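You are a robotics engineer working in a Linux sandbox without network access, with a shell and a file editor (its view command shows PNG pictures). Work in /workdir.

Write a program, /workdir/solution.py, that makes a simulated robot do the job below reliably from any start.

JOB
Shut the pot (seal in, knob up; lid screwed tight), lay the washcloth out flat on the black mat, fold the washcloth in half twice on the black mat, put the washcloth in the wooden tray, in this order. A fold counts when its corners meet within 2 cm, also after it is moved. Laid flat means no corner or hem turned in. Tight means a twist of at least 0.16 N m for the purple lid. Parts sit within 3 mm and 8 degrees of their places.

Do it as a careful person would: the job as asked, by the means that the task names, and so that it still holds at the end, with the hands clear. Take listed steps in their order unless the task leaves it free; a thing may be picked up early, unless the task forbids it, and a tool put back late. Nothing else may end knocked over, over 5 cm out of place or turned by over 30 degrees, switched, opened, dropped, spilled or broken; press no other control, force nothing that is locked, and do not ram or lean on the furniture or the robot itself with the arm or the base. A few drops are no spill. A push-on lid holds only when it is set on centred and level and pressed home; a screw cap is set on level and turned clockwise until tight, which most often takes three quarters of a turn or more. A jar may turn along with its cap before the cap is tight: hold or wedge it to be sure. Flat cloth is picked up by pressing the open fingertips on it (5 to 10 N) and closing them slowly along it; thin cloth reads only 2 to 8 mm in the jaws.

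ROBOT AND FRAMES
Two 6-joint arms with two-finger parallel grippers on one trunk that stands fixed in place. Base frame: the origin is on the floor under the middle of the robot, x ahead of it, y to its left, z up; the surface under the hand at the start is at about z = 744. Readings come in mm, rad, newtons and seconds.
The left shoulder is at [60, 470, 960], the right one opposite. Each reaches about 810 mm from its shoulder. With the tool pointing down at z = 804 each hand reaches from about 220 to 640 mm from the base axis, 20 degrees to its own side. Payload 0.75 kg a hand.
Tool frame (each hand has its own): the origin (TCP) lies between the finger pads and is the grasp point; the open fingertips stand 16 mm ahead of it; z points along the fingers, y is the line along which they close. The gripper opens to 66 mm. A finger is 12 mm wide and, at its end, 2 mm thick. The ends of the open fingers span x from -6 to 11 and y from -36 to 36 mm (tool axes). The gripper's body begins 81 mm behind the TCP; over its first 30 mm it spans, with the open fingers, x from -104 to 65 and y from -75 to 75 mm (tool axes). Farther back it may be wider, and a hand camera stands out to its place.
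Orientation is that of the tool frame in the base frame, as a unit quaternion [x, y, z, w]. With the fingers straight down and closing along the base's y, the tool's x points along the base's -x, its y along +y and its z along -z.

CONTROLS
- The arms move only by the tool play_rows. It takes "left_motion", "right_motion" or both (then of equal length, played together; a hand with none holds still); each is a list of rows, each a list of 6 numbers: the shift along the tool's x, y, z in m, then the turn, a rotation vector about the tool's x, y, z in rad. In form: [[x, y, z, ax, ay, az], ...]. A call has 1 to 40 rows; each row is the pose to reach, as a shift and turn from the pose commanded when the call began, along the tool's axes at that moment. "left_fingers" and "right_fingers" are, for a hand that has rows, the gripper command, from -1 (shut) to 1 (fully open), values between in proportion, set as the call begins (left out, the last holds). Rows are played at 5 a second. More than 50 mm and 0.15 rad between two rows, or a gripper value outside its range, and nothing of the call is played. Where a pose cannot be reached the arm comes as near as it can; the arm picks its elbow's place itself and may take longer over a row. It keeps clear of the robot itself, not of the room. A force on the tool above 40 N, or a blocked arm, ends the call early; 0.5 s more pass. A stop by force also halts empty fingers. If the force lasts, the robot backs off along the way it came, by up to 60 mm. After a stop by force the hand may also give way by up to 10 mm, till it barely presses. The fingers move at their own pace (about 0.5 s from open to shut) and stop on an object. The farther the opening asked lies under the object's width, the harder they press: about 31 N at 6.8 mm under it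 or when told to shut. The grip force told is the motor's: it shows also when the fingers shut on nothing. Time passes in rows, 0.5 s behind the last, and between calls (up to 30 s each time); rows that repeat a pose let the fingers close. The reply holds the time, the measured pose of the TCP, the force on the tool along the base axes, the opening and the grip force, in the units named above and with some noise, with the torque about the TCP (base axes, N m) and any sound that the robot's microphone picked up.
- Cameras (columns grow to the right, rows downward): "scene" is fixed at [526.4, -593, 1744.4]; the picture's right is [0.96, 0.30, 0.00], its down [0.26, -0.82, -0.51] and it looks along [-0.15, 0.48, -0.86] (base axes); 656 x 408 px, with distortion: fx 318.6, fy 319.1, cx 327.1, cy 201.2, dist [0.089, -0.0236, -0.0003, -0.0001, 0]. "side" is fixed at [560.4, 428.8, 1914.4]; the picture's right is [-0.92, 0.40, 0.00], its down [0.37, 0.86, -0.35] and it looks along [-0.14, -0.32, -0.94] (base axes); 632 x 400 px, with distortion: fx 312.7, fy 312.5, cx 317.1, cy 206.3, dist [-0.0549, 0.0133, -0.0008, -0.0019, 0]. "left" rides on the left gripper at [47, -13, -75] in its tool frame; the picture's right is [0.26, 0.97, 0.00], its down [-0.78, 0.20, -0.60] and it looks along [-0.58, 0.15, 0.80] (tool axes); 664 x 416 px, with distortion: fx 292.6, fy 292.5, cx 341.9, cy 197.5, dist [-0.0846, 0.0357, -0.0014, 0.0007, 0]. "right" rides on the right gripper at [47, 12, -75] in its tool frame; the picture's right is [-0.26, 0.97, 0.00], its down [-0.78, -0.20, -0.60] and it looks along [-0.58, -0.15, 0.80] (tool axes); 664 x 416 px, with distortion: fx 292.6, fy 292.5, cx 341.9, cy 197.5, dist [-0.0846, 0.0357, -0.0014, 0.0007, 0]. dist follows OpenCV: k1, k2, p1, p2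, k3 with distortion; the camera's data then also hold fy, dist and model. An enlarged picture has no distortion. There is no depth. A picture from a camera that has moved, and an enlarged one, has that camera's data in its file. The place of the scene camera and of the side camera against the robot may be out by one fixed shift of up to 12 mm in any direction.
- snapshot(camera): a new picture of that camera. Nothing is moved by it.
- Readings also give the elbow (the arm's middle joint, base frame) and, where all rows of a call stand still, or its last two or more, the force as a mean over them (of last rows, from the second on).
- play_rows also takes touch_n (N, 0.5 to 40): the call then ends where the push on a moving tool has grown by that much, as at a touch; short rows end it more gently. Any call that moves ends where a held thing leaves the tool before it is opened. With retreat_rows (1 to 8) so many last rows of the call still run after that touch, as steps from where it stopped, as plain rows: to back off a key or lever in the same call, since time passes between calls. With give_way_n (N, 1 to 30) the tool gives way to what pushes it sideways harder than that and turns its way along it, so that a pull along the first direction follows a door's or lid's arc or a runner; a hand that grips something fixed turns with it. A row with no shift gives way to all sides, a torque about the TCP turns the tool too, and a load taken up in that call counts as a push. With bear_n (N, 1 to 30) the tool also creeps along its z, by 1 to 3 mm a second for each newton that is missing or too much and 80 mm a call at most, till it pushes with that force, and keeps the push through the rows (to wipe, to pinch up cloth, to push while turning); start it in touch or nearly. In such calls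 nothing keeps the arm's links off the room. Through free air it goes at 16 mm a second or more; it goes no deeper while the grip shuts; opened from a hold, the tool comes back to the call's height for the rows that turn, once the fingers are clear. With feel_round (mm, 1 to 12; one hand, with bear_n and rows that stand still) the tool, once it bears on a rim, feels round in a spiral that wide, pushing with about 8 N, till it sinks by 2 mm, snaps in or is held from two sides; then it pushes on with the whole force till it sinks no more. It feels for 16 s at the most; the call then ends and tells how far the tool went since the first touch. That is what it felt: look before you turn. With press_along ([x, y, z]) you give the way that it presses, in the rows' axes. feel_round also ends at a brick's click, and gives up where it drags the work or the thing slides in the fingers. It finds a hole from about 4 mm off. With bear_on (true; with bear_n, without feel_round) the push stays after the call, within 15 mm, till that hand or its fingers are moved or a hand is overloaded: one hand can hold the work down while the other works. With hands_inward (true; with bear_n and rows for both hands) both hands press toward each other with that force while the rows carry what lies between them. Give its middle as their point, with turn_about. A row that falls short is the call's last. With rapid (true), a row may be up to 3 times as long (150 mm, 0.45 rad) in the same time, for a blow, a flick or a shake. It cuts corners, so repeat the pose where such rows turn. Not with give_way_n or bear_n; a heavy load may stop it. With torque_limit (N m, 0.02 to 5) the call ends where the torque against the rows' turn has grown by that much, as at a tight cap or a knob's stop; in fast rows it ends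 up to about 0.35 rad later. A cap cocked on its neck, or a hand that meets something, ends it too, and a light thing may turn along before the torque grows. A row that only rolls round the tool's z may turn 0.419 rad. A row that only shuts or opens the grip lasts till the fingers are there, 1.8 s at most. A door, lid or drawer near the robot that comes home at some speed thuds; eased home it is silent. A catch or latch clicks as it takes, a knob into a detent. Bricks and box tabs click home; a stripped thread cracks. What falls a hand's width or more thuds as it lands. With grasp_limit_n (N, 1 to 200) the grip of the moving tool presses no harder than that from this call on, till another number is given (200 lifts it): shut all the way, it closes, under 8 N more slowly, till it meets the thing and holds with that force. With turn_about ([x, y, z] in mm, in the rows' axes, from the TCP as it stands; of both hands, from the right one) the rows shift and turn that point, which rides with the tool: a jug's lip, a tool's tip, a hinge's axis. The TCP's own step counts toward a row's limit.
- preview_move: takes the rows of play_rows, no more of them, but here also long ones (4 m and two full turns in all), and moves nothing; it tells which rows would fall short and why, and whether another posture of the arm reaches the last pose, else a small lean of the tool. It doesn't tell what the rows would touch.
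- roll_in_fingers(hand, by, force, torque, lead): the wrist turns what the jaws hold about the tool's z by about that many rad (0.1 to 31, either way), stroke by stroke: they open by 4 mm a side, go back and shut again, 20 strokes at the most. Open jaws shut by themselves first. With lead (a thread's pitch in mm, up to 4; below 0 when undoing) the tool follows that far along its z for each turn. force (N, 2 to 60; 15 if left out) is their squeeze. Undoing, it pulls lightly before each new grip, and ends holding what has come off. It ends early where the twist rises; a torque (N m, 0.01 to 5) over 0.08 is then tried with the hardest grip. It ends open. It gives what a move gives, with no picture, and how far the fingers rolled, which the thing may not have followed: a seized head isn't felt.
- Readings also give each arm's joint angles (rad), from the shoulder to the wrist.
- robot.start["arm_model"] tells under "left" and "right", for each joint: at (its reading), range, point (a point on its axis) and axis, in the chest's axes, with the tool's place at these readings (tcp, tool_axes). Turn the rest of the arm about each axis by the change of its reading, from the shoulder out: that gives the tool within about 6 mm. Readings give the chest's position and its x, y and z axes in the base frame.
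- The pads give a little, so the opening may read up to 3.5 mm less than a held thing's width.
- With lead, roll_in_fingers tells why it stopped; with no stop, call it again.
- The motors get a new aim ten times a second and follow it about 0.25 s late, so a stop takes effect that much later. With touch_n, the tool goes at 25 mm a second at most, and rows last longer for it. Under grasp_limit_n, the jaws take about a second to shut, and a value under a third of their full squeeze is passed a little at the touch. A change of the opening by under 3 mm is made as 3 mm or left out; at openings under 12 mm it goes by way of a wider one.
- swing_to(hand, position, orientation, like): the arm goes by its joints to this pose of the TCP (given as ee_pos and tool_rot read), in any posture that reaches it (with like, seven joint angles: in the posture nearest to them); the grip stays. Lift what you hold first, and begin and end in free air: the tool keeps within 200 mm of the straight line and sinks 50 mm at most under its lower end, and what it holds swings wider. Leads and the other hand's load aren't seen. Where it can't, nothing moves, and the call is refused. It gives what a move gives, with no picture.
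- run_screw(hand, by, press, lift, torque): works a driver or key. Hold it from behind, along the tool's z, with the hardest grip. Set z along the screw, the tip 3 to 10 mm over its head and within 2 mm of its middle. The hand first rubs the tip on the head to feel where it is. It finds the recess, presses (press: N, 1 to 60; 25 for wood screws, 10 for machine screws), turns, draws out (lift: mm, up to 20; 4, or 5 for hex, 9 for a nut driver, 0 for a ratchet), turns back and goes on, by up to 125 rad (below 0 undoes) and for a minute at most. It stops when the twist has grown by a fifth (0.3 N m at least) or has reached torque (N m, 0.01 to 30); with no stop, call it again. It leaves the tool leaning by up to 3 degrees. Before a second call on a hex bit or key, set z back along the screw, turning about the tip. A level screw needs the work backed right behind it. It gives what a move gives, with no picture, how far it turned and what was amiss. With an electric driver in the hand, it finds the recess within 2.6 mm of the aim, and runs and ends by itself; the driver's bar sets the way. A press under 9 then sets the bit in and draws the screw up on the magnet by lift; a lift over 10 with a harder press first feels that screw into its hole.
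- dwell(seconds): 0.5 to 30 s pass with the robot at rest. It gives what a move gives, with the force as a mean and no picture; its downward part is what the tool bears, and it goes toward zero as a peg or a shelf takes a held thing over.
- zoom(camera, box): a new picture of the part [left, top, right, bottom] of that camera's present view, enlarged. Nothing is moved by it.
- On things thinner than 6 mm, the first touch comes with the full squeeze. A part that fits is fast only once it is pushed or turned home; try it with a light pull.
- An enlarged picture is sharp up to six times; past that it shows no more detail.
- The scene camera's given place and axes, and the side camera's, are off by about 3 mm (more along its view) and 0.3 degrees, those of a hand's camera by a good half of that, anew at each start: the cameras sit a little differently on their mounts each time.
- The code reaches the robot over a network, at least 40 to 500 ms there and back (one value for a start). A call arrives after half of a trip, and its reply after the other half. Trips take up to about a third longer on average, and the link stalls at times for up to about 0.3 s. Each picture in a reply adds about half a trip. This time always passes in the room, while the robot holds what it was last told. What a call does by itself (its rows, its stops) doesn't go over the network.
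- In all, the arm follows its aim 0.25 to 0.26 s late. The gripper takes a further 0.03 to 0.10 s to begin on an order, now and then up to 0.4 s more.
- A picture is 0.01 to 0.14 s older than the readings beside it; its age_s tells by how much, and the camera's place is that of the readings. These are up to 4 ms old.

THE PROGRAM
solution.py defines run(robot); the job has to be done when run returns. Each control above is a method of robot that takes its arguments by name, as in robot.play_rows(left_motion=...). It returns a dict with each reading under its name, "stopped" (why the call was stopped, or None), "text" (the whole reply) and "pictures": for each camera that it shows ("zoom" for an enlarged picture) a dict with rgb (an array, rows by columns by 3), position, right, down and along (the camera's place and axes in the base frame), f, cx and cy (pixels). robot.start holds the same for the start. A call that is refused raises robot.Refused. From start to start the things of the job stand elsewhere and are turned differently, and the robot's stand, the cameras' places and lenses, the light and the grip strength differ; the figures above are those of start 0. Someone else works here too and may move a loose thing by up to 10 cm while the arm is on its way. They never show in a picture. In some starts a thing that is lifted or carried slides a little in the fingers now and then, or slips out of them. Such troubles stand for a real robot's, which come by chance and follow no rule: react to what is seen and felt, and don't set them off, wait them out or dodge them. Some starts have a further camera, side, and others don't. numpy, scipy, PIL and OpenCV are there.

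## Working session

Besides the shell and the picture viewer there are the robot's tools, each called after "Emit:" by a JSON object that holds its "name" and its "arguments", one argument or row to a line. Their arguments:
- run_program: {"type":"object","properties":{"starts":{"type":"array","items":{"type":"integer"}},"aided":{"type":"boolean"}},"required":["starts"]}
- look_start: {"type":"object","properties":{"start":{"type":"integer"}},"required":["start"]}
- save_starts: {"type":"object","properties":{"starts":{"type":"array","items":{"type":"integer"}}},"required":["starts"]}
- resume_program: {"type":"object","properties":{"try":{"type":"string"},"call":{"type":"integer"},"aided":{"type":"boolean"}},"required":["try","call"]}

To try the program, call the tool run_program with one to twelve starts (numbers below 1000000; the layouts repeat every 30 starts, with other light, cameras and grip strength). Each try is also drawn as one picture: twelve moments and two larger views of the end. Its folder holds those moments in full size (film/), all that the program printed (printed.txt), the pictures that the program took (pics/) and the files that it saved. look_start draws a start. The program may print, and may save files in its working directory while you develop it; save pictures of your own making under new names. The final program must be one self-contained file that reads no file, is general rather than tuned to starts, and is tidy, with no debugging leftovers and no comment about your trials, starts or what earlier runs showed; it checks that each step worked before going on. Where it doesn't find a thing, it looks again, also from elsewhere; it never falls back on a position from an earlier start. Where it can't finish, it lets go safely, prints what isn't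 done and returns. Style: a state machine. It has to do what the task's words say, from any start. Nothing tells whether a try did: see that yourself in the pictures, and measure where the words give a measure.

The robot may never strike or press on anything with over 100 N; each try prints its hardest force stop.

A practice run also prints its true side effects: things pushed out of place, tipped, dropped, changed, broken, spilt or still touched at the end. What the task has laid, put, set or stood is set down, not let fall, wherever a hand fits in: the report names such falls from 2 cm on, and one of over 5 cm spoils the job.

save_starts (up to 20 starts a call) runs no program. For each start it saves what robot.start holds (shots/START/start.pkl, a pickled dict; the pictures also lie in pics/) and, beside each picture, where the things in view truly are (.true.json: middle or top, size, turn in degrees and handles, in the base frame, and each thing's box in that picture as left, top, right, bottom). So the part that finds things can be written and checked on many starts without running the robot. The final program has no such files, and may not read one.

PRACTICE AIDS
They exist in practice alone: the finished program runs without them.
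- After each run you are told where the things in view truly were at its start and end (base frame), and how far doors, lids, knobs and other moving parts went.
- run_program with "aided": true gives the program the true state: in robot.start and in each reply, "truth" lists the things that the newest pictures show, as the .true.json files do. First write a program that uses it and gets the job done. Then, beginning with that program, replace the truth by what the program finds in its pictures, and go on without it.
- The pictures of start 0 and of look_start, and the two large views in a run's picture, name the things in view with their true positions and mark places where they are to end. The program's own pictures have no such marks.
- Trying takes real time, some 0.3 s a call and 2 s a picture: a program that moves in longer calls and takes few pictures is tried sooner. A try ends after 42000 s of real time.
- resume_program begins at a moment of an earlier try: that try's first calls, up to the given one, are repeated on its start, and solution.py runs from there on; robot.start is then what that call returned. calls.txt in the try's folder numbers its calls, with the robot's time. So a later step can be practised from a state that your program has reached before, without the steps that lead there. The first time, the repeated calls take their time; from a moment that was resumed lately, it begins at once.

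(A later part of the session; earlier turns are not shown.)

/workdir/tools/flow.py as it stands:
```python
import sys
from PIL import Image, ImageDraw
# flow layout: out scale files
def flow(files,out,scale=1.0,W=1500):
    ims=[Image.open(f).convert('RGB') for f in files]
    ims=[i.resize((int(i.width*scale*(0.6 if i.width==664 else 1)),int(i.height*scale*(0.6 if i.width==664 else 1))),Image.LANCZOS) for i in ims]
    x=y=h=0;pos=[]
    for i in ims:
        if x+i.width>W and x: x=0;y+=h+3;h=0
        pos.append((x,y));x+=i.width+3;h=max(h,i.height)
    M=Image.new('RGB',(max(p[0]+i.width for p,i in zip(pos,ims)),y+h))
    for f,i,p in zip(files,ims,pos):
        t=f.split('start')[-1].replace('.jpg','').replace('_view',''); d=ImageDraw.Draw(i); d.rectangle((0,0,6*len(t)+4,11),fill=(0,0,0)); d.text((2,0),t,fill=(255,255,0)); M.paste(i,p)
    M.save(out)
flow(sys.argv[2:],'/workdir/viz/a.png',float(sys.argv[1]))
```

Emit:
{"name": "resume_program", "arguments": {
  "try": "127_start24",
  "call": 147,
  "aided": true
}}

```text
start 24: the program ran to its end; ended at 241 s after 30 calls; force stops 0; side effects: none; picture: runs/141_start24/film.png
truly, at the start (base frame, mm): body butter pot middle [332.0, 393.0, 766.0], turned -32.0 degrees; white seal middle [302.0, 480.0, 746.0], turned 97.0 degrees; purple lid middle [416.0, 602.0, 750.0], turned 58.0 degrees; washcloth middle [567.0, 470.0, 764.0], its own corners [[575.0, 477.0, 741.0], [606.0, 374.0, 748.0], [503.0, 510.0, 741.0], [573.0, 600.0, 745.0]], 23% lying open; black mat top [490.0, 100.0, 744.0], turned -90.0 degrees; cloth tray top [522.0, -302.0, 746.0], turned -96.0 degrees
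truly, at the end (base frame, mm): body butter pot middle [332.0, 393.0, 766.0], turned -32.0 degrees; white seal middle [302.0, 480.0, 746.0], turned 97.0 degrees; purple lid middle [416.0, 602.0, 750.0], turned 58.0 degrees; washcloth middle [458.0, -286.0, 755.0], its own corners [[504.0, -193.0, 749.0], [493.0, -194.0, 747.0], [516.0, -216.0, 758.0], [512.0, -207.0, 748.0]], 24% lying open; black mat top [490.0, 100.0, 744.0], turned -90.0 degrees; cloth tray top [522.0, -302.0, 746.0], turned -96.0 degrees; wooden tray middle [522.0, -302.0, 754.0], turned -96.0 degrees
```

```bash
cd /workdir && G='REL\|shut\|landed\|swept\|VAR\|Error\|stopped\|Trouble\|moved\|close' X='REL start\|REL end' W=150 ./lg 140 141; rm -f viz/a.png; python3 tools/flow.py 1.0 $(ls runs/14[01]_start24/d*{peek,view}.jpg)
```

```text
== runs/140_start24/
[147 209s] VAR 0 {}
[154 218s]   close look right [376.1 -92.4] [ 0.1 -1.2] err [ -55.  -142.9]
[156 222s]   landed [-5.9  0.9  1.2] [ -9.3 -12.1  18.2]
[158 224s]   moved [9.5 7.6 2.2] [-0.5 -5.5  8. ] shut 2.5
[160 224s] REL clamped BR [443,48,1] TR-BR [-6,6,1] BL [435,50,14] TL-BL [0,2,-10] BL-BR [-8,2,13] ALL 15.4 xy 8.9
[162 226s] REL lifted BR [439,10,1] TR-BR [-6,5,1] BL [431,10,15] TL-BL [0,2,-11] BL-BR [-8,0,14] ALL 16.1 xy 8.2
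[164 231s] REL in tray BR [519,-224,3] TR-BR [-3,3,2] BL [512,-218,17] TL-BL [2,1,-12] BL-BR [-7,6,14] ALL 16.8 xy 9.2
[173 239s] REL stowed BR [519,-224,3] TR-BR [-3,4,1] BL [513,-218,17] TL-BL [1,2,-12] BL-BR [-6,6,14] ALL 16.4 xy 9.4
== runs/141_start24/
[147 209s] VAR 1 {'mode': 'corner', 'cd': 13}
[154 218s]   close look right [301.9 -95.6] [-2.6 -5.3] err [-132.  -150.1]
[156 222s]   landed right [307.7 -91.    0. ] off [1.9 2.  1.5] yaw 49.71 lean [0. 0.] roll 0.51 [ 0.  -1.1 13.7]
[157 223s]   shut right 1.8 moved [1.7 1.5 1.5] roll 0.51 [-0.9 -2.4 16.5]
[159 223s] REL clamped BR [442,46,1] TR-BR [-7,8,1] BL [429,46,14] TL-BL [2,4,-10] BL-BR [-13,0,13] ALL 18.4 xy 13.0
[161 226s] REL lifted BR [416,12,1] TR-BR [-6,8,1] BL [403,11,14] TL-BL [2,4,-10] BL-BR [-13,-1,13] ALL 18.4 xy 13.0
[163 233s] REL in tray BR [483,-194,3] TR-BR [11,1,3] BL [506,-216,14] TL-BL [-4,9,-10] BL-BR [23,-22,11] ALL 33.7 xy 31.8
[172 240s] REL stowed BR [483,-194,3] TR-BR [11,1,2] BL [506,-216,14] TL-BL [-4,9,-10] BL-BR [23,-22,11] ALL 33.7 xy 31.8
```

View /workdir/viz/a.png

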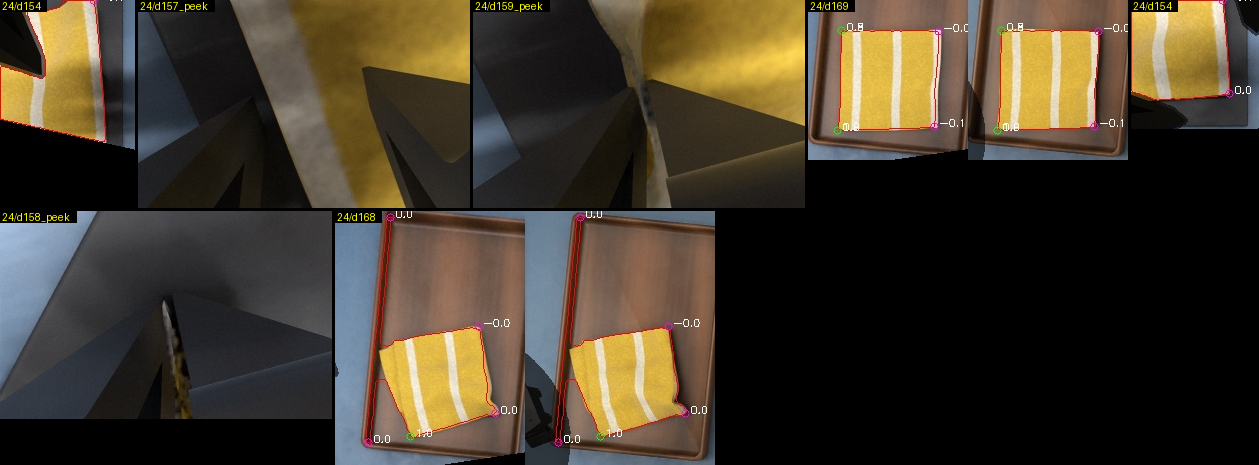

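```bash
cd /workdir && wc -l src/* && cat src/75_cloth.py
```

```text
   111 src/10_geometry.py
   201 src/20_picture.py
   323 src/30_arm.py
    79 src/40_survey.py
    89 src/50_rounds.py
   220 src/55_pot.py
   245 src/60_clothview.py
    33 src/62_tray.py
   237 src/70_hand.py
   389 src/75_cloth.py
   156 src/90_main.py
   139 src/dev.py
  2222 total
class ClothWork:
    """Spreads, folds and stows the cloth."""

    LEFTWARDS = np.pi / 2
    NEARER, RIGHTWARDS = np.array([-1.0, 0.0]), np.array([0.0, -1.0])

    def __init__(self, rig, mat, pot):
        self.rig, self.mat, self.pot = rig, mat, pot
        self.hands = Hands(rig)
        self.left, self.right = self.hands.both
        self.lead, self.helper = self.hands.both
        self.view = self.sheet = self.hem = self.tail = self.tail_place = self.tray = None
        self.hanging, self.misses = 0.0, 0
        self.tried = []

    def see(self, cameras, centre, half, z=CLOTH_Z):
        """The cloth round centre, as these cameras show it from where they are."""
        plan = Plan(centre, half, 1.0 if np.max(half) < 160 else 1.5)
        box = at_height(plan.xy[::10, ::10].reshape(-1, 2), z)
        view = ClothView(plan, [self.rig.look_at(camera, box) for camera in cameras], z)
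        log_cloth(self.rig)  # DEV
        return view

    def watch(self, hands, centre, half, z=CLOTH_Z):
        """The cloth round centre, seen from above by these hands and by the scene camera."""
        arms = [hand.arm for hand in hands]
        self.rig.move({arm: [lifted(arm, 860), halfway(arm, lifted(arm, 860), watch_pose(arm, centre)),
                             watch_pose(arm, centre)] for arm in arms},
                      speed=200, rest=2, openings={arm: FULL_OPENING for arm in arms})
        view = self.see([arm.name for arm in arms] + ["scene"], centre, half, z)
        if not view.found:
            raise Trouble("the cloth is not where it was")
        return view

    def locate(self):
        """Where the cloth lies, roughly."""
        park(self.rig)
        scene = self.rig.look("scene")
        self.mat = find_mat(scene) or self.mat
        plan = Plan(self.mat.place([30, 0]), [280, 620], 3)
        view = ClothView(plan, [scene])
        for arm, side in ((self.rig.left, 380), (self.rig.right, -380), (self.rig.left, 0)):
            if not view.found:
                self.rig.move({arm: watch_pose(arm, self.mat.place([0, side]))}, speed=200, rest=2)
                view = ClothView(plan, [self.rig.look(arm.name)])
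        if not view.found:
            raise Trouble("the cloth was not found")
        return view.middle

    def look(self, centre=None, half=260):
        centre = self.locate() if centre is None else centre
        hands = [hand for hand in self.hands.both if hand.arm.side * centre[1] > -200]
        self.view = self.watch(hands, centre, half)
        self.sheet = Sheet(self.view)

    def floor(self, spot):
        """The height of what the cloth lies on at this spot, over the mat's."""
        if self.tray is not None and (np.abs(self.tray.local(spot.place)) < TRAY_HALF).all():
            return TRAY_FLOOR_Z - MAT_Z
        on_mat = any(self.mat.holds(spot.place + depth * spot.inward, -3) for depth in (-8, Hand.SCOOP_DEPTH))
        return 0.0 if on_mat else TABLE_Z - MAT_Z

    def look_closely(self, spots, plan, z=CLOTH_Z):
        """Brings each hand over its spot, as plan(hand, spot) tells; returns the spots as they show from there."""
        self.hands.hover({hand: plan(hand, spot) for hand, spot in spots.items()})
        seen = {}
        for hand, spot in spots.items():
            view = self.see([hand.arm.name], spot.place + 20 * spot.inward, 80, z)
            seen[hand] = spot.seen_in(view) if view.found else None
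            if seen[hand] is None:
                raise Trouble("from close by the cloth does not look as it did")
            log("  close look", hand.arm.name, spot.place, seen[hand].place - spot.place, "err", corner_error(self.rig, seen[hand].place))  # DEV
        return seen

    def take(self, spots, plan, z=CLOTH_Z):
        """Pinches each hand's spot as plan(hand, spot) tells, after a close look; returns the spots as seen then."""
        spots, empty = dict(spots), list(spots)
        for self.misses in range(3):
            spots.update(self.look_closely({hand: spots[hand] for hand in empty}, plan, z))
            self.hands.pinch({hand: plan(hand, spots[hand]) for hand in empty})
            empty = [hand for hand in empty if not hand.holds]
            if not empty:
                self.misses = 0
                return spots
            self.hands.release(empty)
        self.misses = 0
        raise Trouble("the fingers closed on nothing")

    def take_tip(self, hand, corner, way):
        """Scoops a corner by as little as will hold, since a deep scoop may double its tip over."""
        def plan(hand, corner):
            return hand.plan_scoop(corner.tip, self.floor(corner), (way,), Hand.FULL_DEPTH if self.misses else Hand.TIP_DEPTH)

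        return self.take({hand: corner}, plan)[hand]

    def edges(self):
        """Places to pick the cloth up by. Best is a hem beside a corner: it then hangs with one corner lowest."""
        view, choices = self.view, []
        for corner in view.true_corners:
            for way, run in zip((1, -1), corner.hems):
                if run >= 54:
                    distance = min(run - 12, 78)
                    choices.append((400 + 50 * corner.score + distance, Edge(corner.view, corner.index + way * distance // 2)))
        for index in range(0, len(view.outline), 8):
            beside = view.along(index, np.arange(-24, 25, 4))
            if view.clear[index] and all(length(corner.place - beside[6]) > 50 for corner in view.corners):
                choices.append((length(beside[6] - view.middle) - 12 * fit_line(beside)[2], Edge(view, index)))
        return [edge for _, edge in sorted(choices, key=lambda choice: -choice[0])
                if length(edge.place - self.pot[:2]) > 75 and all(length(edge.place - p) > 25 for p in self.tried[-3:])]

    def pick_up(self):
        """Takes the cloth by an edge, with the hand that leans least for it, and lifts it clear."""
        def plan(hand, edge):
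            return hand.plan_scoop(edge, self.floor(edge), depth=Hand.FULL_DEPTH)

        for edge in self.edges():
            pinches = {hand: plan(hand, edge) for hand in self.hands.both}
            leans = {hand: length(pinch.stance[4:]) for hand, pinch in pinches.items() if pinch is not None}
            if leans:
                break
        else:
            raise Trouble("the cloth is out of reach")
        self.tried.append(edge.place)
        self.lead, self.helper = self.hands.both[::1 if min(leans, key=leans.get) is self.left else -1]
        park(self.rig, [self.helper.arm])
        self.take({self.lead: edge}, plan)
        self.hands.carry([self.hands.raised([self.lead], 60),
                          {self.lead: stance(self.view.middle, 400, self.lead.stance[3])}], 180)

    def trail(self):
        """Lets the cloth hang and drags it over the mat, so that its lowest corner trails flat before the other hand.

        Returns whether it hung long enough to be stretched between that corner and the hand."""
        hand, eye, side = self.lead, self.helper.arm, self.lead.arm.side
        x, y = self.mat.centre
        place = np.array([x - 110, y / 2 + side * 60])
        self.hands.carry([{hand: stance(place, 450, hand.arm.azimuth(place))}], 180)
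        self.rig.move({eye: aim_pose(eye, eye.shoulder + [230, side * 40, -10], hand.place - 260 * UP)}, speed=200, rest=2)
        self.hanging = hanging = hanging_length(self.rig.look(eye.name), hand.place)
        log("HANG", hand.arm.name, self.hanging, hang_truth(self.rig, hand.place))  # DEV
        if hanging < 120:
            raise Trouble("the cloth does not hang from the hand")
        park(self.rig, [eye])
        self.tail_place = np.array([np.clip(x - 140, 350, 420), np.clip(-side * 60, y - 110, y + 110)])
        way = heading(side * np.arcsin(min((170 + side * (y - self.tail_place[1])) / 360, 0.7)))

        def dragged(distance, z):
            return {hand: stance(self.tail_place + distance * way, z, hand.stance[3])}

        self.hands.carry([dragged(-130, hanging + 30)], 180, rest=3)
        self.hands.carry([dragged(10, hanging - 45), dragged(hanging - 50, 90), dragged(hanging - 10, 20)])
        return hanging > 285

    def stretch(self):
        """Takes the trailing corner too and drags the cloth sideways on, so that a neighbouring corner trails."""
        head, hands = self.lead.place[:2], self.hands
        view = self.watch([self.helper], 0.8 * self.tail_place + 0.2 * head, 190)
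        ends = [corner for corner in view.true_corners + view.corners
                if length(corner.place - head) > np.linalg.norm(view.outline - head, axis=1).max() - 20]
        if not ends:
            raise Trouble("no corner trails")
        self.tail = self.take_tip(self.helper, ends[0], self.lead.arm.side)
        span = self.left.stance[:2] - self.right.stance[:2]
        width, turned = max(length(span), self.hanging - 20), self.LEFTWARDS - bearing(span)
        yaws = {self.lead: self.lead.stance[3] + turned, self.helper: self.helper.stance[3]}
        x, y = np.clip(self.mat.centre[0] - 220, 265, 330), self.mat.centre[1] - 5

        def dragged(distance, z):
            return {hand: stance([x + distance, y + hand.arm.side * width / 2], z, yaw) for hand, yaw in yaws.items()}

        hands.carry([hands.raised(yaws, 180), dragged(0, 280)], rest=4)
        hands.carry([dragged(120, 185), dragged(300, 70), dragged(340, 20)])
        hands.release([self.lead])

    def take_neighbour(self):
        """Takes the corner that now trails; the stripes tell which hem joins it to the one that is held."""
        held, side = self.helper.place[:2], self.lead.arm.side
        view = self.watch([self.lead], held + [-170, side * 150], 200)
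        corners = [corner for corner in view.true_corners + view.corners
                   if 190 < length(corner.place - held) < 310 and (corner.legs @ unit(held - corner.place)).max() > 0.75]
        if not corners:
            raise Trouble("no second corner trails")
        corner = min(corners, key=lambda corner: corner.place[0] - 60 * corner.score)
        corner = self.take_tip(self.lead, corner, -side)
        leg = corner.leg_along(held - corner.place)
        tail_leg = self.tail.striped if leg == corner.striped else 1 - self.tail.striped
        self.hem = Hem({self.lead: corner, self.helper: self.tail},
                       {self.lead: corner.legs[leg], self.helper: self.tail.legs[tail_leg]})

    def take_hem(self):
        """Takes a hem of a cloth that lies nearly open, beside its best two corners; False if none is within reach."""
        def way(hand, corner):
            return corner.leg_along(hand.arm.side * (b.place - a.place))

        def plan(hand, corner):
            spot = corner.beside(way(hand, corner))
            turn_of_hand = -np.sign(across(hand.arm.side * (b.place - a.place)) @ corner.inward)
            return hand.plan_scoop(spot, self.floor(spot), (turn_of_hand,), Hand.SCOOP_DEPTH + 3 * self.misses)

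        def cost(pair):
            a, b = pair
            return nearness * (a.place[0] + b.place[0]) + 0.02 * (b.place[1] - a.place[1]) + sum(c.score < 0.45 for c in pair) * 3

        whole = self.sheet.measures(CLOTH_SIDE, CLOTH_SIDE, 13, 12, 25)
        nearness = 0.02 if whole and max(self.sheet.far_left.gap, self.sheet.far_right.gap) < 8 else -0.02
        corners = self.sheet.corners if self.sheet.measures(CLOTH_SIDE, CLOTH_SIDE, 25, 20, 25) else self.view.true_corners
        pairs = [(a, b) for a in corners for b in corners
                 if 235 < length(a.place - b.place) < CLOTH_SIDE + 20 and a.place[1] > b.place[1] - 20]
        for a, b in sorted(pairs, key=cost):
            if plan(self.left, a) is not None and plan(self.right, b) is not None:
                taken = self.take({self.left: a, self.right: b}, plan)
                self.hem = Hem(taken, {hand: corner.legs[way(hand, corner)] for hand, corner in taken.items()})
                return True
        return False

    @property
    def flat_place(self):
        """Where the middle of the open cloth is to lie: on the mat, and within both hands' reach."""
        return np.maximum(self.mat.centre - 45, [470, 0])

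    def lay(self):
        """Lets the cloth hang by its hem and draws it flat over the mat, towards the robot."""
        hem, (x, y) = self.hem, self.flat_place
        near = x - CLOTH_SIDE / 2 + Hand.SCOOP_DEPTH
        far = min(near + 370, 735)

        def at(x, z, flips=Hem.HANGING):
            return hem.stances(np.array([x, y]), z, self.LEFTWARDS, flips)

        self.hands.carry([self.hands.raised(self.hands.both, 120), at(x, 310), at(far, 320)], rest=5)
        show_hands(self.rig, "hem", 200)  # DEV
        self.hands.carry([at(far - 10, 280), at(far - 80, 235), at(near + 50, 55, hem.trailing()),
                          at(near, 8, hem.trailing())], 130)
        self.hands.lay_corners(self.hands.both, self.NEARER, 5)
        self.look(self.flat_place, 210)

    @property
    def lies_flat(self):
        """Whether the cloth lies open on the mat, square to the robot, with no corner or hem turned in."""
        return (self.sheet.measures(CLOTH_SIDE, CLOTH_SIDE, 13, 12, 8) and abs(self.sheet.turn) < 0.3
                and self.lies_on_mat and length(self.sheet.middle - self.flat_place) < 75)

    @property
    def lies_on_mat(self):
        return all(self.mat.holds(place, -3) for place in self.sheet.places)

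    @property
    def lies_halved(self):
        return self.sheet.measures(CLOTH_SIDE / 2, CLOTH_SIDE, 12, 10, 12) and abs(self.sheet.turn) < 0.3

    @property
    def lies_quartered(self):
        return self.sheet.measures(CLOTH_SIDE / 2, CLOTH_SIDE / 2, 18, 14, 14)

    def lay_fold(self, end, way):
        """Lifts the ridge that both hands hold, so that the halves hang together, and draws them along way to end."""
        hands, run = self.hands, 195
        span = self.left.stance[:2] - self.right.stance[:2]
        turned = wrap(bearing(way) - np.pi / 2 - bearing(span), np.pi)
        axis, first = heading(bearing(span) + turned), {hand: hand.stance for hand in hands.both}

        def at(back, z):
            return {hand: stance(end - back * way + hand.arm.side * length(span) / 2 * axis, z, start[3] + turned, start[4:])
                    for hand, start in first.items()}

        hands.carry([hands.raised(first, 60), hands.raised(first, 175), at(run, 175)], 120, rest=4)
        show_hands(self.rig, "hang", 130); rel(self.rig, "hang")  # DEV
        hands.carry([at(run - 10, 135), at(run - 60, 98), at(45, 42), at(0, 14)], 100, rest=2)
        hands.release(hands.both)

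    def fold_once(self):
        """Pinches up the middle of both side hems and lays the fold towards the robot."""
        sheet = self.sheet
        rel(self.rig, "flat")  # DEV
        spots = {self.left: Spot.between(sheet.far_left, sheet.near_left),
                 self.right: Spot.between(sheet.near_right, sheet.far_right)}
        self.take({hand: Spot(spot.place + F['bias'] * self.NEARER, spot.inward) for hand, spot in spots.items()},
                  lambda hand, spot: hand.plan_ridge(spot, 12, 1.5, 1))
        end = np.array([max(self.mat.centre[0] - 185, 330), self.mat.centre[1] - 55])
        self.lay_fold(end, self.NEARER)
        self.look(end - 60 * self.NEARER, [140, 210])
        rel(self.rig, "fold1"); shots(self.rig, "fold1", self.sheet.places)  # DEV
        if not (self.lies_halved and self.lies_on_mat):
            raise Trouble("the first fold is not neat")

    def fold_twice(self):
        """Lets the strip hang by its right end, trails its tail over the mat, and brings that end back on top of it.

        The strip is turned on the way, so that the four corners come to point at the tray."""
        hands, near, far = self.hands, self.left, self.right

        def plan(hand, corner):
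            if hand is far:
                return hand.plan_straddle(corner, F['d'], F['w'])
            return hand.plan_scoop(corner.beside(corner.leg_along(-self.RIGHTWARDS), 14), 0.0, (-1,), F['sd'], F['sl'])

        rel(self.rig, "start")  # DEV
        corners = self.take({near: self.sheet.near_right, far: self.sheet.far_right}, plan, CLOTH_Z + CLOTH_THICKNESS)
        rel(self.rig, "pinched")  # DEV
        first = {hand: hand.stance for hand in corners}
        start = Rectangle(corners[near].place, bearing(corners[far].place - corners[near].place))
        leans = {near: np.array([0.3, -0.45]), far: np.array([0.0, 0.45])}

        def at(end, back, z, apart=1.0):
            return {hand: stance(end.place(start.local(held[:2]) + [0, back]), z, held[3] + end.yaw - start.yaw,
                                 apart * leans[hand] @ end.axes) for hand, held in first.items()}

        middle = np.maximum(self.mat.centre - [75, 90], [410, -55])
        tail = Rectangle(Rectangle(middle, F['phi']).place([-CLOTH_SIDE / 4] * 2), F['phi'])
        hands.carry([at(start, 5, 30, 0.5), at(start, 30, 130), at(tail, -F['D'], 305)], 130, rest=5)
        rel(self.rig, "hang"); show_hands(self.rig, "hang", 130)  # DEV
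        hands.carry([at(tail, 10 - F['D'], 272), at(tail, 80 - F['D'], 228), at(tail, F['turn'], F['zt'])], 110, rest=2)
        hands.carry([at(tail, 130, 138), at(tail, 85, 108)], 100, rest=2)
        rel(self.rig, "tail")  # DEV
        tail = self.find_tail(tail)
        tail = Rectangle(tail.place([F['out'], F['back']]), tail.yaw)
        hands.carry([at(tail, 45, 62), at(tail, 15, 28, 0.7), at(tail, 0, F['zend'], 0.5)], 80, rest=2)
        rel(self.rig, "placed")  # DEV
        hands.lay_corners([near], -tail.axes[0], F['zb'])
        hands.release([far], F['ro'])
        self.look(tail.place([CLOTH_SIDE / 4] * 2), 150)
        rel(self.rig, "fold2"); shots(self.rig, "fold2", self.sheet.places)  # DEV
        if not (self.lies_quartered and self.lies_on_mat):
            raise Trouble("the second fold is not neat")

    def find_tail(self, tail):
        """The end of the strip's tail, as the hands see it from under the end that they hold."""
        view = self.see((LEFT, RIGHT), tail.place([74, 20]), 120, CLOTH_Z + CLOTH_THICKNESS)
        corners = [corner for corner in view.corners + view.true_corners
                   if length(corner.place - tail.centre) < 50 and corner.inward @ unit(tail.axes.sum(axis=0)) > 0.9]
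        if not corners:
            return tail
        corner = max(corners, key=lambda corner: corner.score)
        course = unit(corner.legs[corner.leg_along(tail.axes[0])] + tail.axes[0])
        for reach in (8, 5):
            offsets = view.outline[view.clear] - corner.place
            beside = offsets[(np.abs(offsets @ across(course)) < reach) & (offsets @ course > 0)]
            course = unit(np.linalg.norm(beside, axis=1) @ beside + 5000 * course)
        log("TAIL", len(beside), "off plan", tail.local(corner.place), np.degrees(bearing(course) - tail.yaw), "far", corner.place + 148 * course)  # DEV
        return Rectangle(corner.place, bearing(course))

    def find_tray(self):
        pictures = [self.rig.look("scene")]
        if self.right.pinch is None:
            arm = self.rig.right
            self.rig.move({arm: watch_pose(arm, self.mat.place([20, -380]))}, speed=200, rest=2)
            pictures.append(self.rig.look(arm.name))
        return find_tray(pictures, self.mat)

    def stow(self):
        """Takes all four corners at once and draws the cloth, low, over the rim and into the tray."""
        hand, hands = self.right, self.hands
        park(self.rig, [self.rig.left])
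        self.tray = self.find_tray()
        if self.tray is None:
            raise Trouble("the tray was not found")
        corner = min(self.sheet.corners, key=lambda corner: corner.place[1])
        self.take({hand: corner}, lambda hand, corner: hand.plan_straddle(corner, F['cd'], F['cw']), CLOTH_Z + 3)
        rel(self.rig, "clamped")  # DEV
        first = hand.stance
        hands.carry([{hand: stance(first[:2] + distance * heading(first[3]), z, first[3])}
                     for distance, z in ((5, 15), (30, 41))], 80)
        tray = self.find_tray()
        if tray is not None and length(tray.centre - self.tray.centre) > 20:
            self.tray = tray
        way = self.tray.yaw - F['dir']
        along = np.clip(self.tray.local(first[:2])[0] + 110, -60, 40)
        end = self.tray.place([along, 0]) + (CLOTH_SIDE / 8 ** 0.5 - F['cd']) * heading(way)

        def at(back, z):
            return {hand: stance(end - back * heading(way), z, way)}

        hands.carry([at(200, 50), at(100, 48), at(35, 32), at(0, F['sz'])], 90, rest=2)
        rel(self.rig, "in tray")  # DEV
        hands.release([hand], F['so'])
        rel(self.rig, "released")  # DEV
        self.pointed = end + F['cd'] * heading(way)

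    def check_stowed(self):
        self.view = self.watch([self.right], self.tray.centre, 190, TRAY_FLOOR_Z + 4)
        self.sheet = Sheet(self.view)
        self.tray = self.find_tray() or self.tray
        if not (np.abs(self.tray.local(self.sheet.places)) < TRAY_HALF + 8).all():
            raise Trouble("the cloth does not lie within the tray")
        rel(self.rig, "stowed"); shots(self.rig, "stowed", self.sheet.places)  # DEV
        if not self.lies_quartered:
            raise Trouble("the folds have come apart")
```

```bash
cd /workdir && cat src/70_hand.py
```

```text
def stance(nip, z, yaw, lean=(0.0, 0.0)):
    """Where a hand's nip is, over the mat; which way its camera looks; which way, and how far, its fingers point out."""
    return np.r_[nip[:2], z, yaw, lean]


def stance_pose(at, nip):
    axes = tool_axes(at[3], length(at[4:]), bearing(at[4:]))
    return Pose(at[:3] + MAT_Z * UP - axes @ nip, axes)


class Pinch:
    """A planned pinch. A scoop has one fingertip on the cloth and the other beside its edge, which it slips under."""

    def __init__(self, landing, opening, inward, draw=(0.0, 0.0), press=6.0):
        self.stance, self.opening, self.inward = landing, opening, inward
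        self.draw, self.press = at_height(draw, 0.0), press
        self.nip = lowest_nip(landing[4:] @ heading(landing[3]))

    @property
    def pose(self):
        return stance_pose(self.stance, self.nip)


class Hand:
    """An arm that pinches and carries cloth, led by stances."""

    # The inner fingertip lands this far inside the hem: any deeper, and the hem is pinched double and stays creased.
    SCOOP_DEPTH, SCOOP_MARGIN, SCOOP_DRAW = 19.0, 6.5, 7.0
    TIP_DEPTH, FULL_DEPTH = 17.0, 24.5
    # Between fingertips any closer together, the cloth is too stiff to buckle.
    RIDGE_OPENING = 44.0

    def __init__(self, arm):
        self.arm = arm
        self.stance = None
        self.pinch = None
        self.nip = lowest_nip(0.0)

    @property
    def place(self):
        pose = self.arm.pose
        return pose.p + pose.R @ self.nip

    @property
    def holds(self):
        return self.pinch is not None and self.arm.opening > 0.3

    def pose(self, at):
        """The stance's pose, leaning out or back and at last drawn in as reach demands."""
        outward = heading(self.arm.azimuth(at))
        for drawn in np.arange(0, 200, 8):
            for lean in sorted(np.arange(-0.6, 1.55 - at[4:] @ outward, 0.03), key=abs):
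                pose = stance_pose(at + np.r_[-drawn * outward, 0, 0, lean * outward], self.nip)
                if self.arm.reaches(pose, self.arm.STRETCH - 5):
                    return pose
        raise Trouble(f"the {self.arm.name} hand cannot carry the cloth there")

    def level_stance(self, place, z, yaws, freedom, pitch=0.0, roll=np.zeros(2)):
        """The stance with both fingertips level at place but for roll, near this pitch and one of these yaws.

        None if it is out of reach."""
        choices = []
        for yaw in yaws:
            yaw = self.arm.azimuth(place) + wrap(yaw - self.arm.azimuth(place))
            for change in np.arange(-freedom, freedom + 0.01, 0.1):
                for tilt in sorted(np.arange(-0.6, 0.9, 0.05), key=lambda tilt: abs(tilt - pitch - 0.01)):
                    side = across(heading(yaw + change))
                    choice = stance(place, z, yaw + change, tilt * heading(yaw + change) + (roll @ side) * side)
                    if self.arm.reaches(stance_pose(choice, lowest_nip(tilt)), self.arm.STRETCH + 15):
                        cost = tilt ** 2 + 2 * change ** 2 + 0.02 * abs(yaw - self.arm.azimuth(place))
                        choices.append((cost, len(choices), choice))
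                        break
        return min(choices)[2] if choices else None

    def plan_scoop(self, spot, floor, ways=(-1, 1), depth=SCOOP_DEPTH, layers=1):
        """Shuts across this spot of the cloth's outline, with the outer fingertip rolled down to the floor.

        On a fold the inner fingertip is kept where it landed, or it would drag the top layer along."""
        opening, inward, thickness = depth + self.SCOOP_MARGIN, spot.inward, layers * CLOTH_THICKNESS
        middle = spot.place + (depth - opening / 2) * inward
        yaws = [bearing(inward) + way * np.pi / 2 for way in ways]
        landing = self.level_stance(middle, floor + 0.5 + thickness / 2, yaws, 0.4, roll=thickness / opening * inward)
        if landing is None:
            return None
        inner = across(heading(landing[3]))
        inner *= np.sign(inner @ inward)
        return Pinch(landing, opening, inward, (self.SCOOP_DRAW if layers <= 1 else opening / 2) * inner)

    def plan_sweep(self, spot, roll, opening, depth, z):
        """Slides the lower fingertip of the leaning hand this deep under a thick, rounded fold."""
        inward, run = spot.inward, depth + 12.0
        middle = spot.place + (opening / 2 * np.cos(roll) - 12.0) * inward
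        landing = self.level_stance(middle, z + (opening / 2 + 2) * np.sin(roll), [bearing(inward) - np.pi / 2], 0.0,
                                    roll=roll * inward)
        return None if landing is None else Pinch(landing, opening, inward, run * inward, press=0.0)

    def plan_straddle(self, corner, depth, opening):
        """Shuts across a corner from the floor on both sides of it, and so takes all of its layers."""
        landing = self.level_stance(corner.place + depth * corner.inward, 0.0, [bearing(-corner.inward)], 0.1)
        return None if landing is None else Pinch(landing, opening, corner.inward)

    def plan_ridge(self, spot, depth, z, way, pitch=0.0):
        """Shuts along the rim, so that the cloth rises in a ridge. way is 1 with the camera looking inwards, else -1."""
        landing = self.level_stance(spot.place + depth * spot.inward, z, [bearing(way * spot.inward)], 0.1, pitch)
        return None if landing is None else Pinch(landing, self.RIDGE_OPENING, spot.inward)


class Hem:
    """A hem that both hands hold by its scooped corners.

    Its axis is the bearing from the right hand to the left. A hand's flip tells how far the cloth has swung
    over under it: SAME_FACE as it was scooped, HANGING, or TURNED_OVER."""

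    SAME_FACE, HANGING, TURNED_OVER = -1.0, 0.0, 1.0

    def __init__(self, corners, ways):
        """ways: for each hand, which way this hem ran from its corner when that was scooped."""
        self.width = CLOTH_SIDE
        self.sides, self.yaws, self.twists = {}, {}, {}
        for hand, way in ways.items():
            corner, pinch = corners[hand], hand.pinch
            side = self.sides[hand] = np.sign(across(way) @ corner.inward)
            self.width -= max((pinch.stance[:2] - corner.place) @ way, 8.0)
            self.yaws[hand] = pinch.stance[3] - bearing(pinch.inward) + side * np.pi / 2
            self.twists[hand] = side * np.clip(np.arcsin(np.clip(way @ pinch.inward, -1, 1)), 0.0, 1.1)

    def stances(self, middle, z, axis, flips=HANGING):
        found = {}
        for hand, twist in self.twists.items():
            hanging = wrap(self.yaws[hand] + axis + (hand.arm.side + 1) * np.pi / 2)
            flip = flips[hand] if isinstance(flips, dict) else flips
            found[hand] = stance(middle + hand.arm.side * self.width / 2 * heading(axis), z, hanging + flip * twist)
        return found

    def trailing(self):
        """The flips with which the cloth lies to the right of the axis."""
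        return {hand: self.SAME_FACE if side == hand.arm.side else self.TURNED_OVER
                for hand, side in self.sides.items()}


class Hands:
    """What both hands do with cloth."""

    GRIP, LOOSE = 30.0, 26.0

    def __init__(self, rig):
        self.rig = rig
        self.left, self.right = self.both = Hand(rig.left), Hand(rig.right)

    def hover(self, pinches):
        """Brings each open hand over the place of its pinch, a little back so that its camera sees that."""
        if None in pinches.values():
            raise Trouble("the cloth is out of reach")
        paths = {}
        for hand, pinch in pinches.items():
            goal = pinch.pose
            above = within_reach(hand.arm, goal.shifted(at_height(-20 * heading(pinch.stance[3]), 10.0) - 62 * goal.R[:, 2]))
            paths[hand.arm] = [halfway(hand.arm, hand.arm.pose, above), above]
        if self.rig.move(paths, openings={arm: FULL_OPENING for arm in paths}, rest=2):
            raise Trouble("the hand did not get to the cloth")

    def land(self, pinches):
        """Presses the open fingertips down for each hand's pinch, all at once."""
        if None in pinches.values():
            raise Trouble("the cloth is out of reach")
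        approach, landing = {}, {}
        for hand, pinch in pinches.items():
            arm, goal = hand.arm, pinch.pose
            pressed = arm.pushing(goal, -pinch.press * UP)
            approach[arm] = [goal.shifted(10 * UP - 22 * goal.R[:, 2]), arm.pushing(goal, 12 * UP), arm.pushing(goal, 5 * UP)]
            landing[arm] = [arm.pushing(goal, 2 * UP), goal, pressed, pressed.shifted(pinch.draw)]
        if (self.rig.move(approach, openings={hand.arm: pinch.opening for hand, pinch in pinches.items()}, rest=1)
                or self.rig.move(landing, speed=30, rest=1, touching=True)):
            raise Trouble("the hand did not get to the cloth")

    def pinch(self, pinches):
        """Lands the fingertips and shuts them."""
        self.land(pinches)
        for hand, pinch in pinches.items():
            hand.pinch, hand.nip = pinch, pinch.nip
            log("  landed", hand.arm.name, pinch.stance[:3], "off", hand.place - pinch.stance[:3] - MAT_Z * UP, "yaw", np.degrees(pinch.stance[3]), "lean", np.degrees(pinch.stance[4:]), "roll", np.degrees(hand.arm.pose.R[:2, 2] @ pinch.inward), hand.arm.force)  # DEV
        self.rig.shut([hand.arm for hand in pinches], self.GRIP)
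        for hand, pinch in pinches.items():
            hand.stance = np.r_[hand.place - MAT_Z * UP, pinch.stance[3:]]
            log("  shut", hand.arm.name, hand.arm.opening, "moved", hand.stance[:3] - pinch.stance[:3], "roll", np.degrees(hand.arm.pose.R[:2, 2] @ pinch.inward), hand.arm.force)  # DEV
        peek(self.rig, [hand.arm for hand in pinches])  # DEV

    def carry(self, stops, speed=150.0, rest=1):
        """Leads the hands, in step, through the stops; each stop gives their stances."""
        hands = list(stops[0])
        goals = {hand.arm: [] for hand in hands}
        for stop in stops:
            changes = np.array([stop[hand] - hand.stance for hand in hands])
            steps = int(max(np.abs(changes[:, :3]).max() / 60, np.abs(changes[:, 3:]).max() / 0.4)) + 1
            for hand in hands:
                goals[hand.arm] += [hand.pose(s) for s in np.linspace(hand.stance, stop[hand], steps + 1)[1:]]
                hand.stance = stop[hand]
        stopped = self.rig.move(goals, speed=speed, rest=rest)
        for hand in hands: log("  carried", hand.arm.name, hand.arm.opening, hand.place - MAT_Z * UP, "off", hand.place - hand.stance[:3] - MAT_Z * UP, "yaw", np.degrees(hand.stance[3]), "tilt", np.degrees(tilt_of(hand.arm.pose.R)))  # DEV
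        if stopped or not all(hand.holds for hand in hands):
            raise Trouble("the cloth slipped or the hand was stopped")

    def raised(self, hands, z):
        return {hand: np.r_[hand.stance[:2], z, hand.stance[3:]] for hand in hands}

    def release(self, hands, opening=32.0):
        """Opens the fingers and lifts them off the cloth."""
        arms = [hand.arm for hand in hands]
        self.rig.still(arms, 2, {arm: opening for arm in arms})
        for hand in hands:
            hand.pinch = None
        self.rig.move({arm: within_reach(arm, arm.pose.shifted(60 * UP)) for arm in arms}, speed=80)

    def lay_corners(self, hands, outward, z):
        """Lets the scooped corners go and brushes each over at this height, across the fingers and outwards."""
        self.rig.still([hand.arm for hand in hands], 2, {hand.arm: self.LOOSE for hand in hands})
        paths = {}
        for hand in hands:
            hand.pinch = None
            way = across(heading(hand.stance[3]))
            way *= np.sign(way @ outward)
            low = z + abs(hand.arm.pose.R[2, 1]) * self.LOOSE / 2
            paths[hand.arm] = [hand.pose(np.r_[hand.stance[:2] + distance * way, height, hand.stance[3:]])
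                               for distance, height in ((4, low), (20, low), (24, low + 60))]
        self.rig.move(paths, speed=70)

    def set_down(self, mat):
        """Lowers whatever is still held, and lets go."""
        hands = [hand for hand in self.both if hand.pinch is not None]
        lower = {hand: stance(mat.place(np.clip(mat.local(hand.place), -MAT_HALF, MAT_HALF)), 25, hand.stance[3])
                 for hand in hands if hand.holds and hand.place[2] > MAT_Z + 45}
        if lower:
            self.rig.move({hand.arm: hand.pose(at) for hand, at in lower.items()}, speed=120)
        if hands:
            self.release(hands)
```

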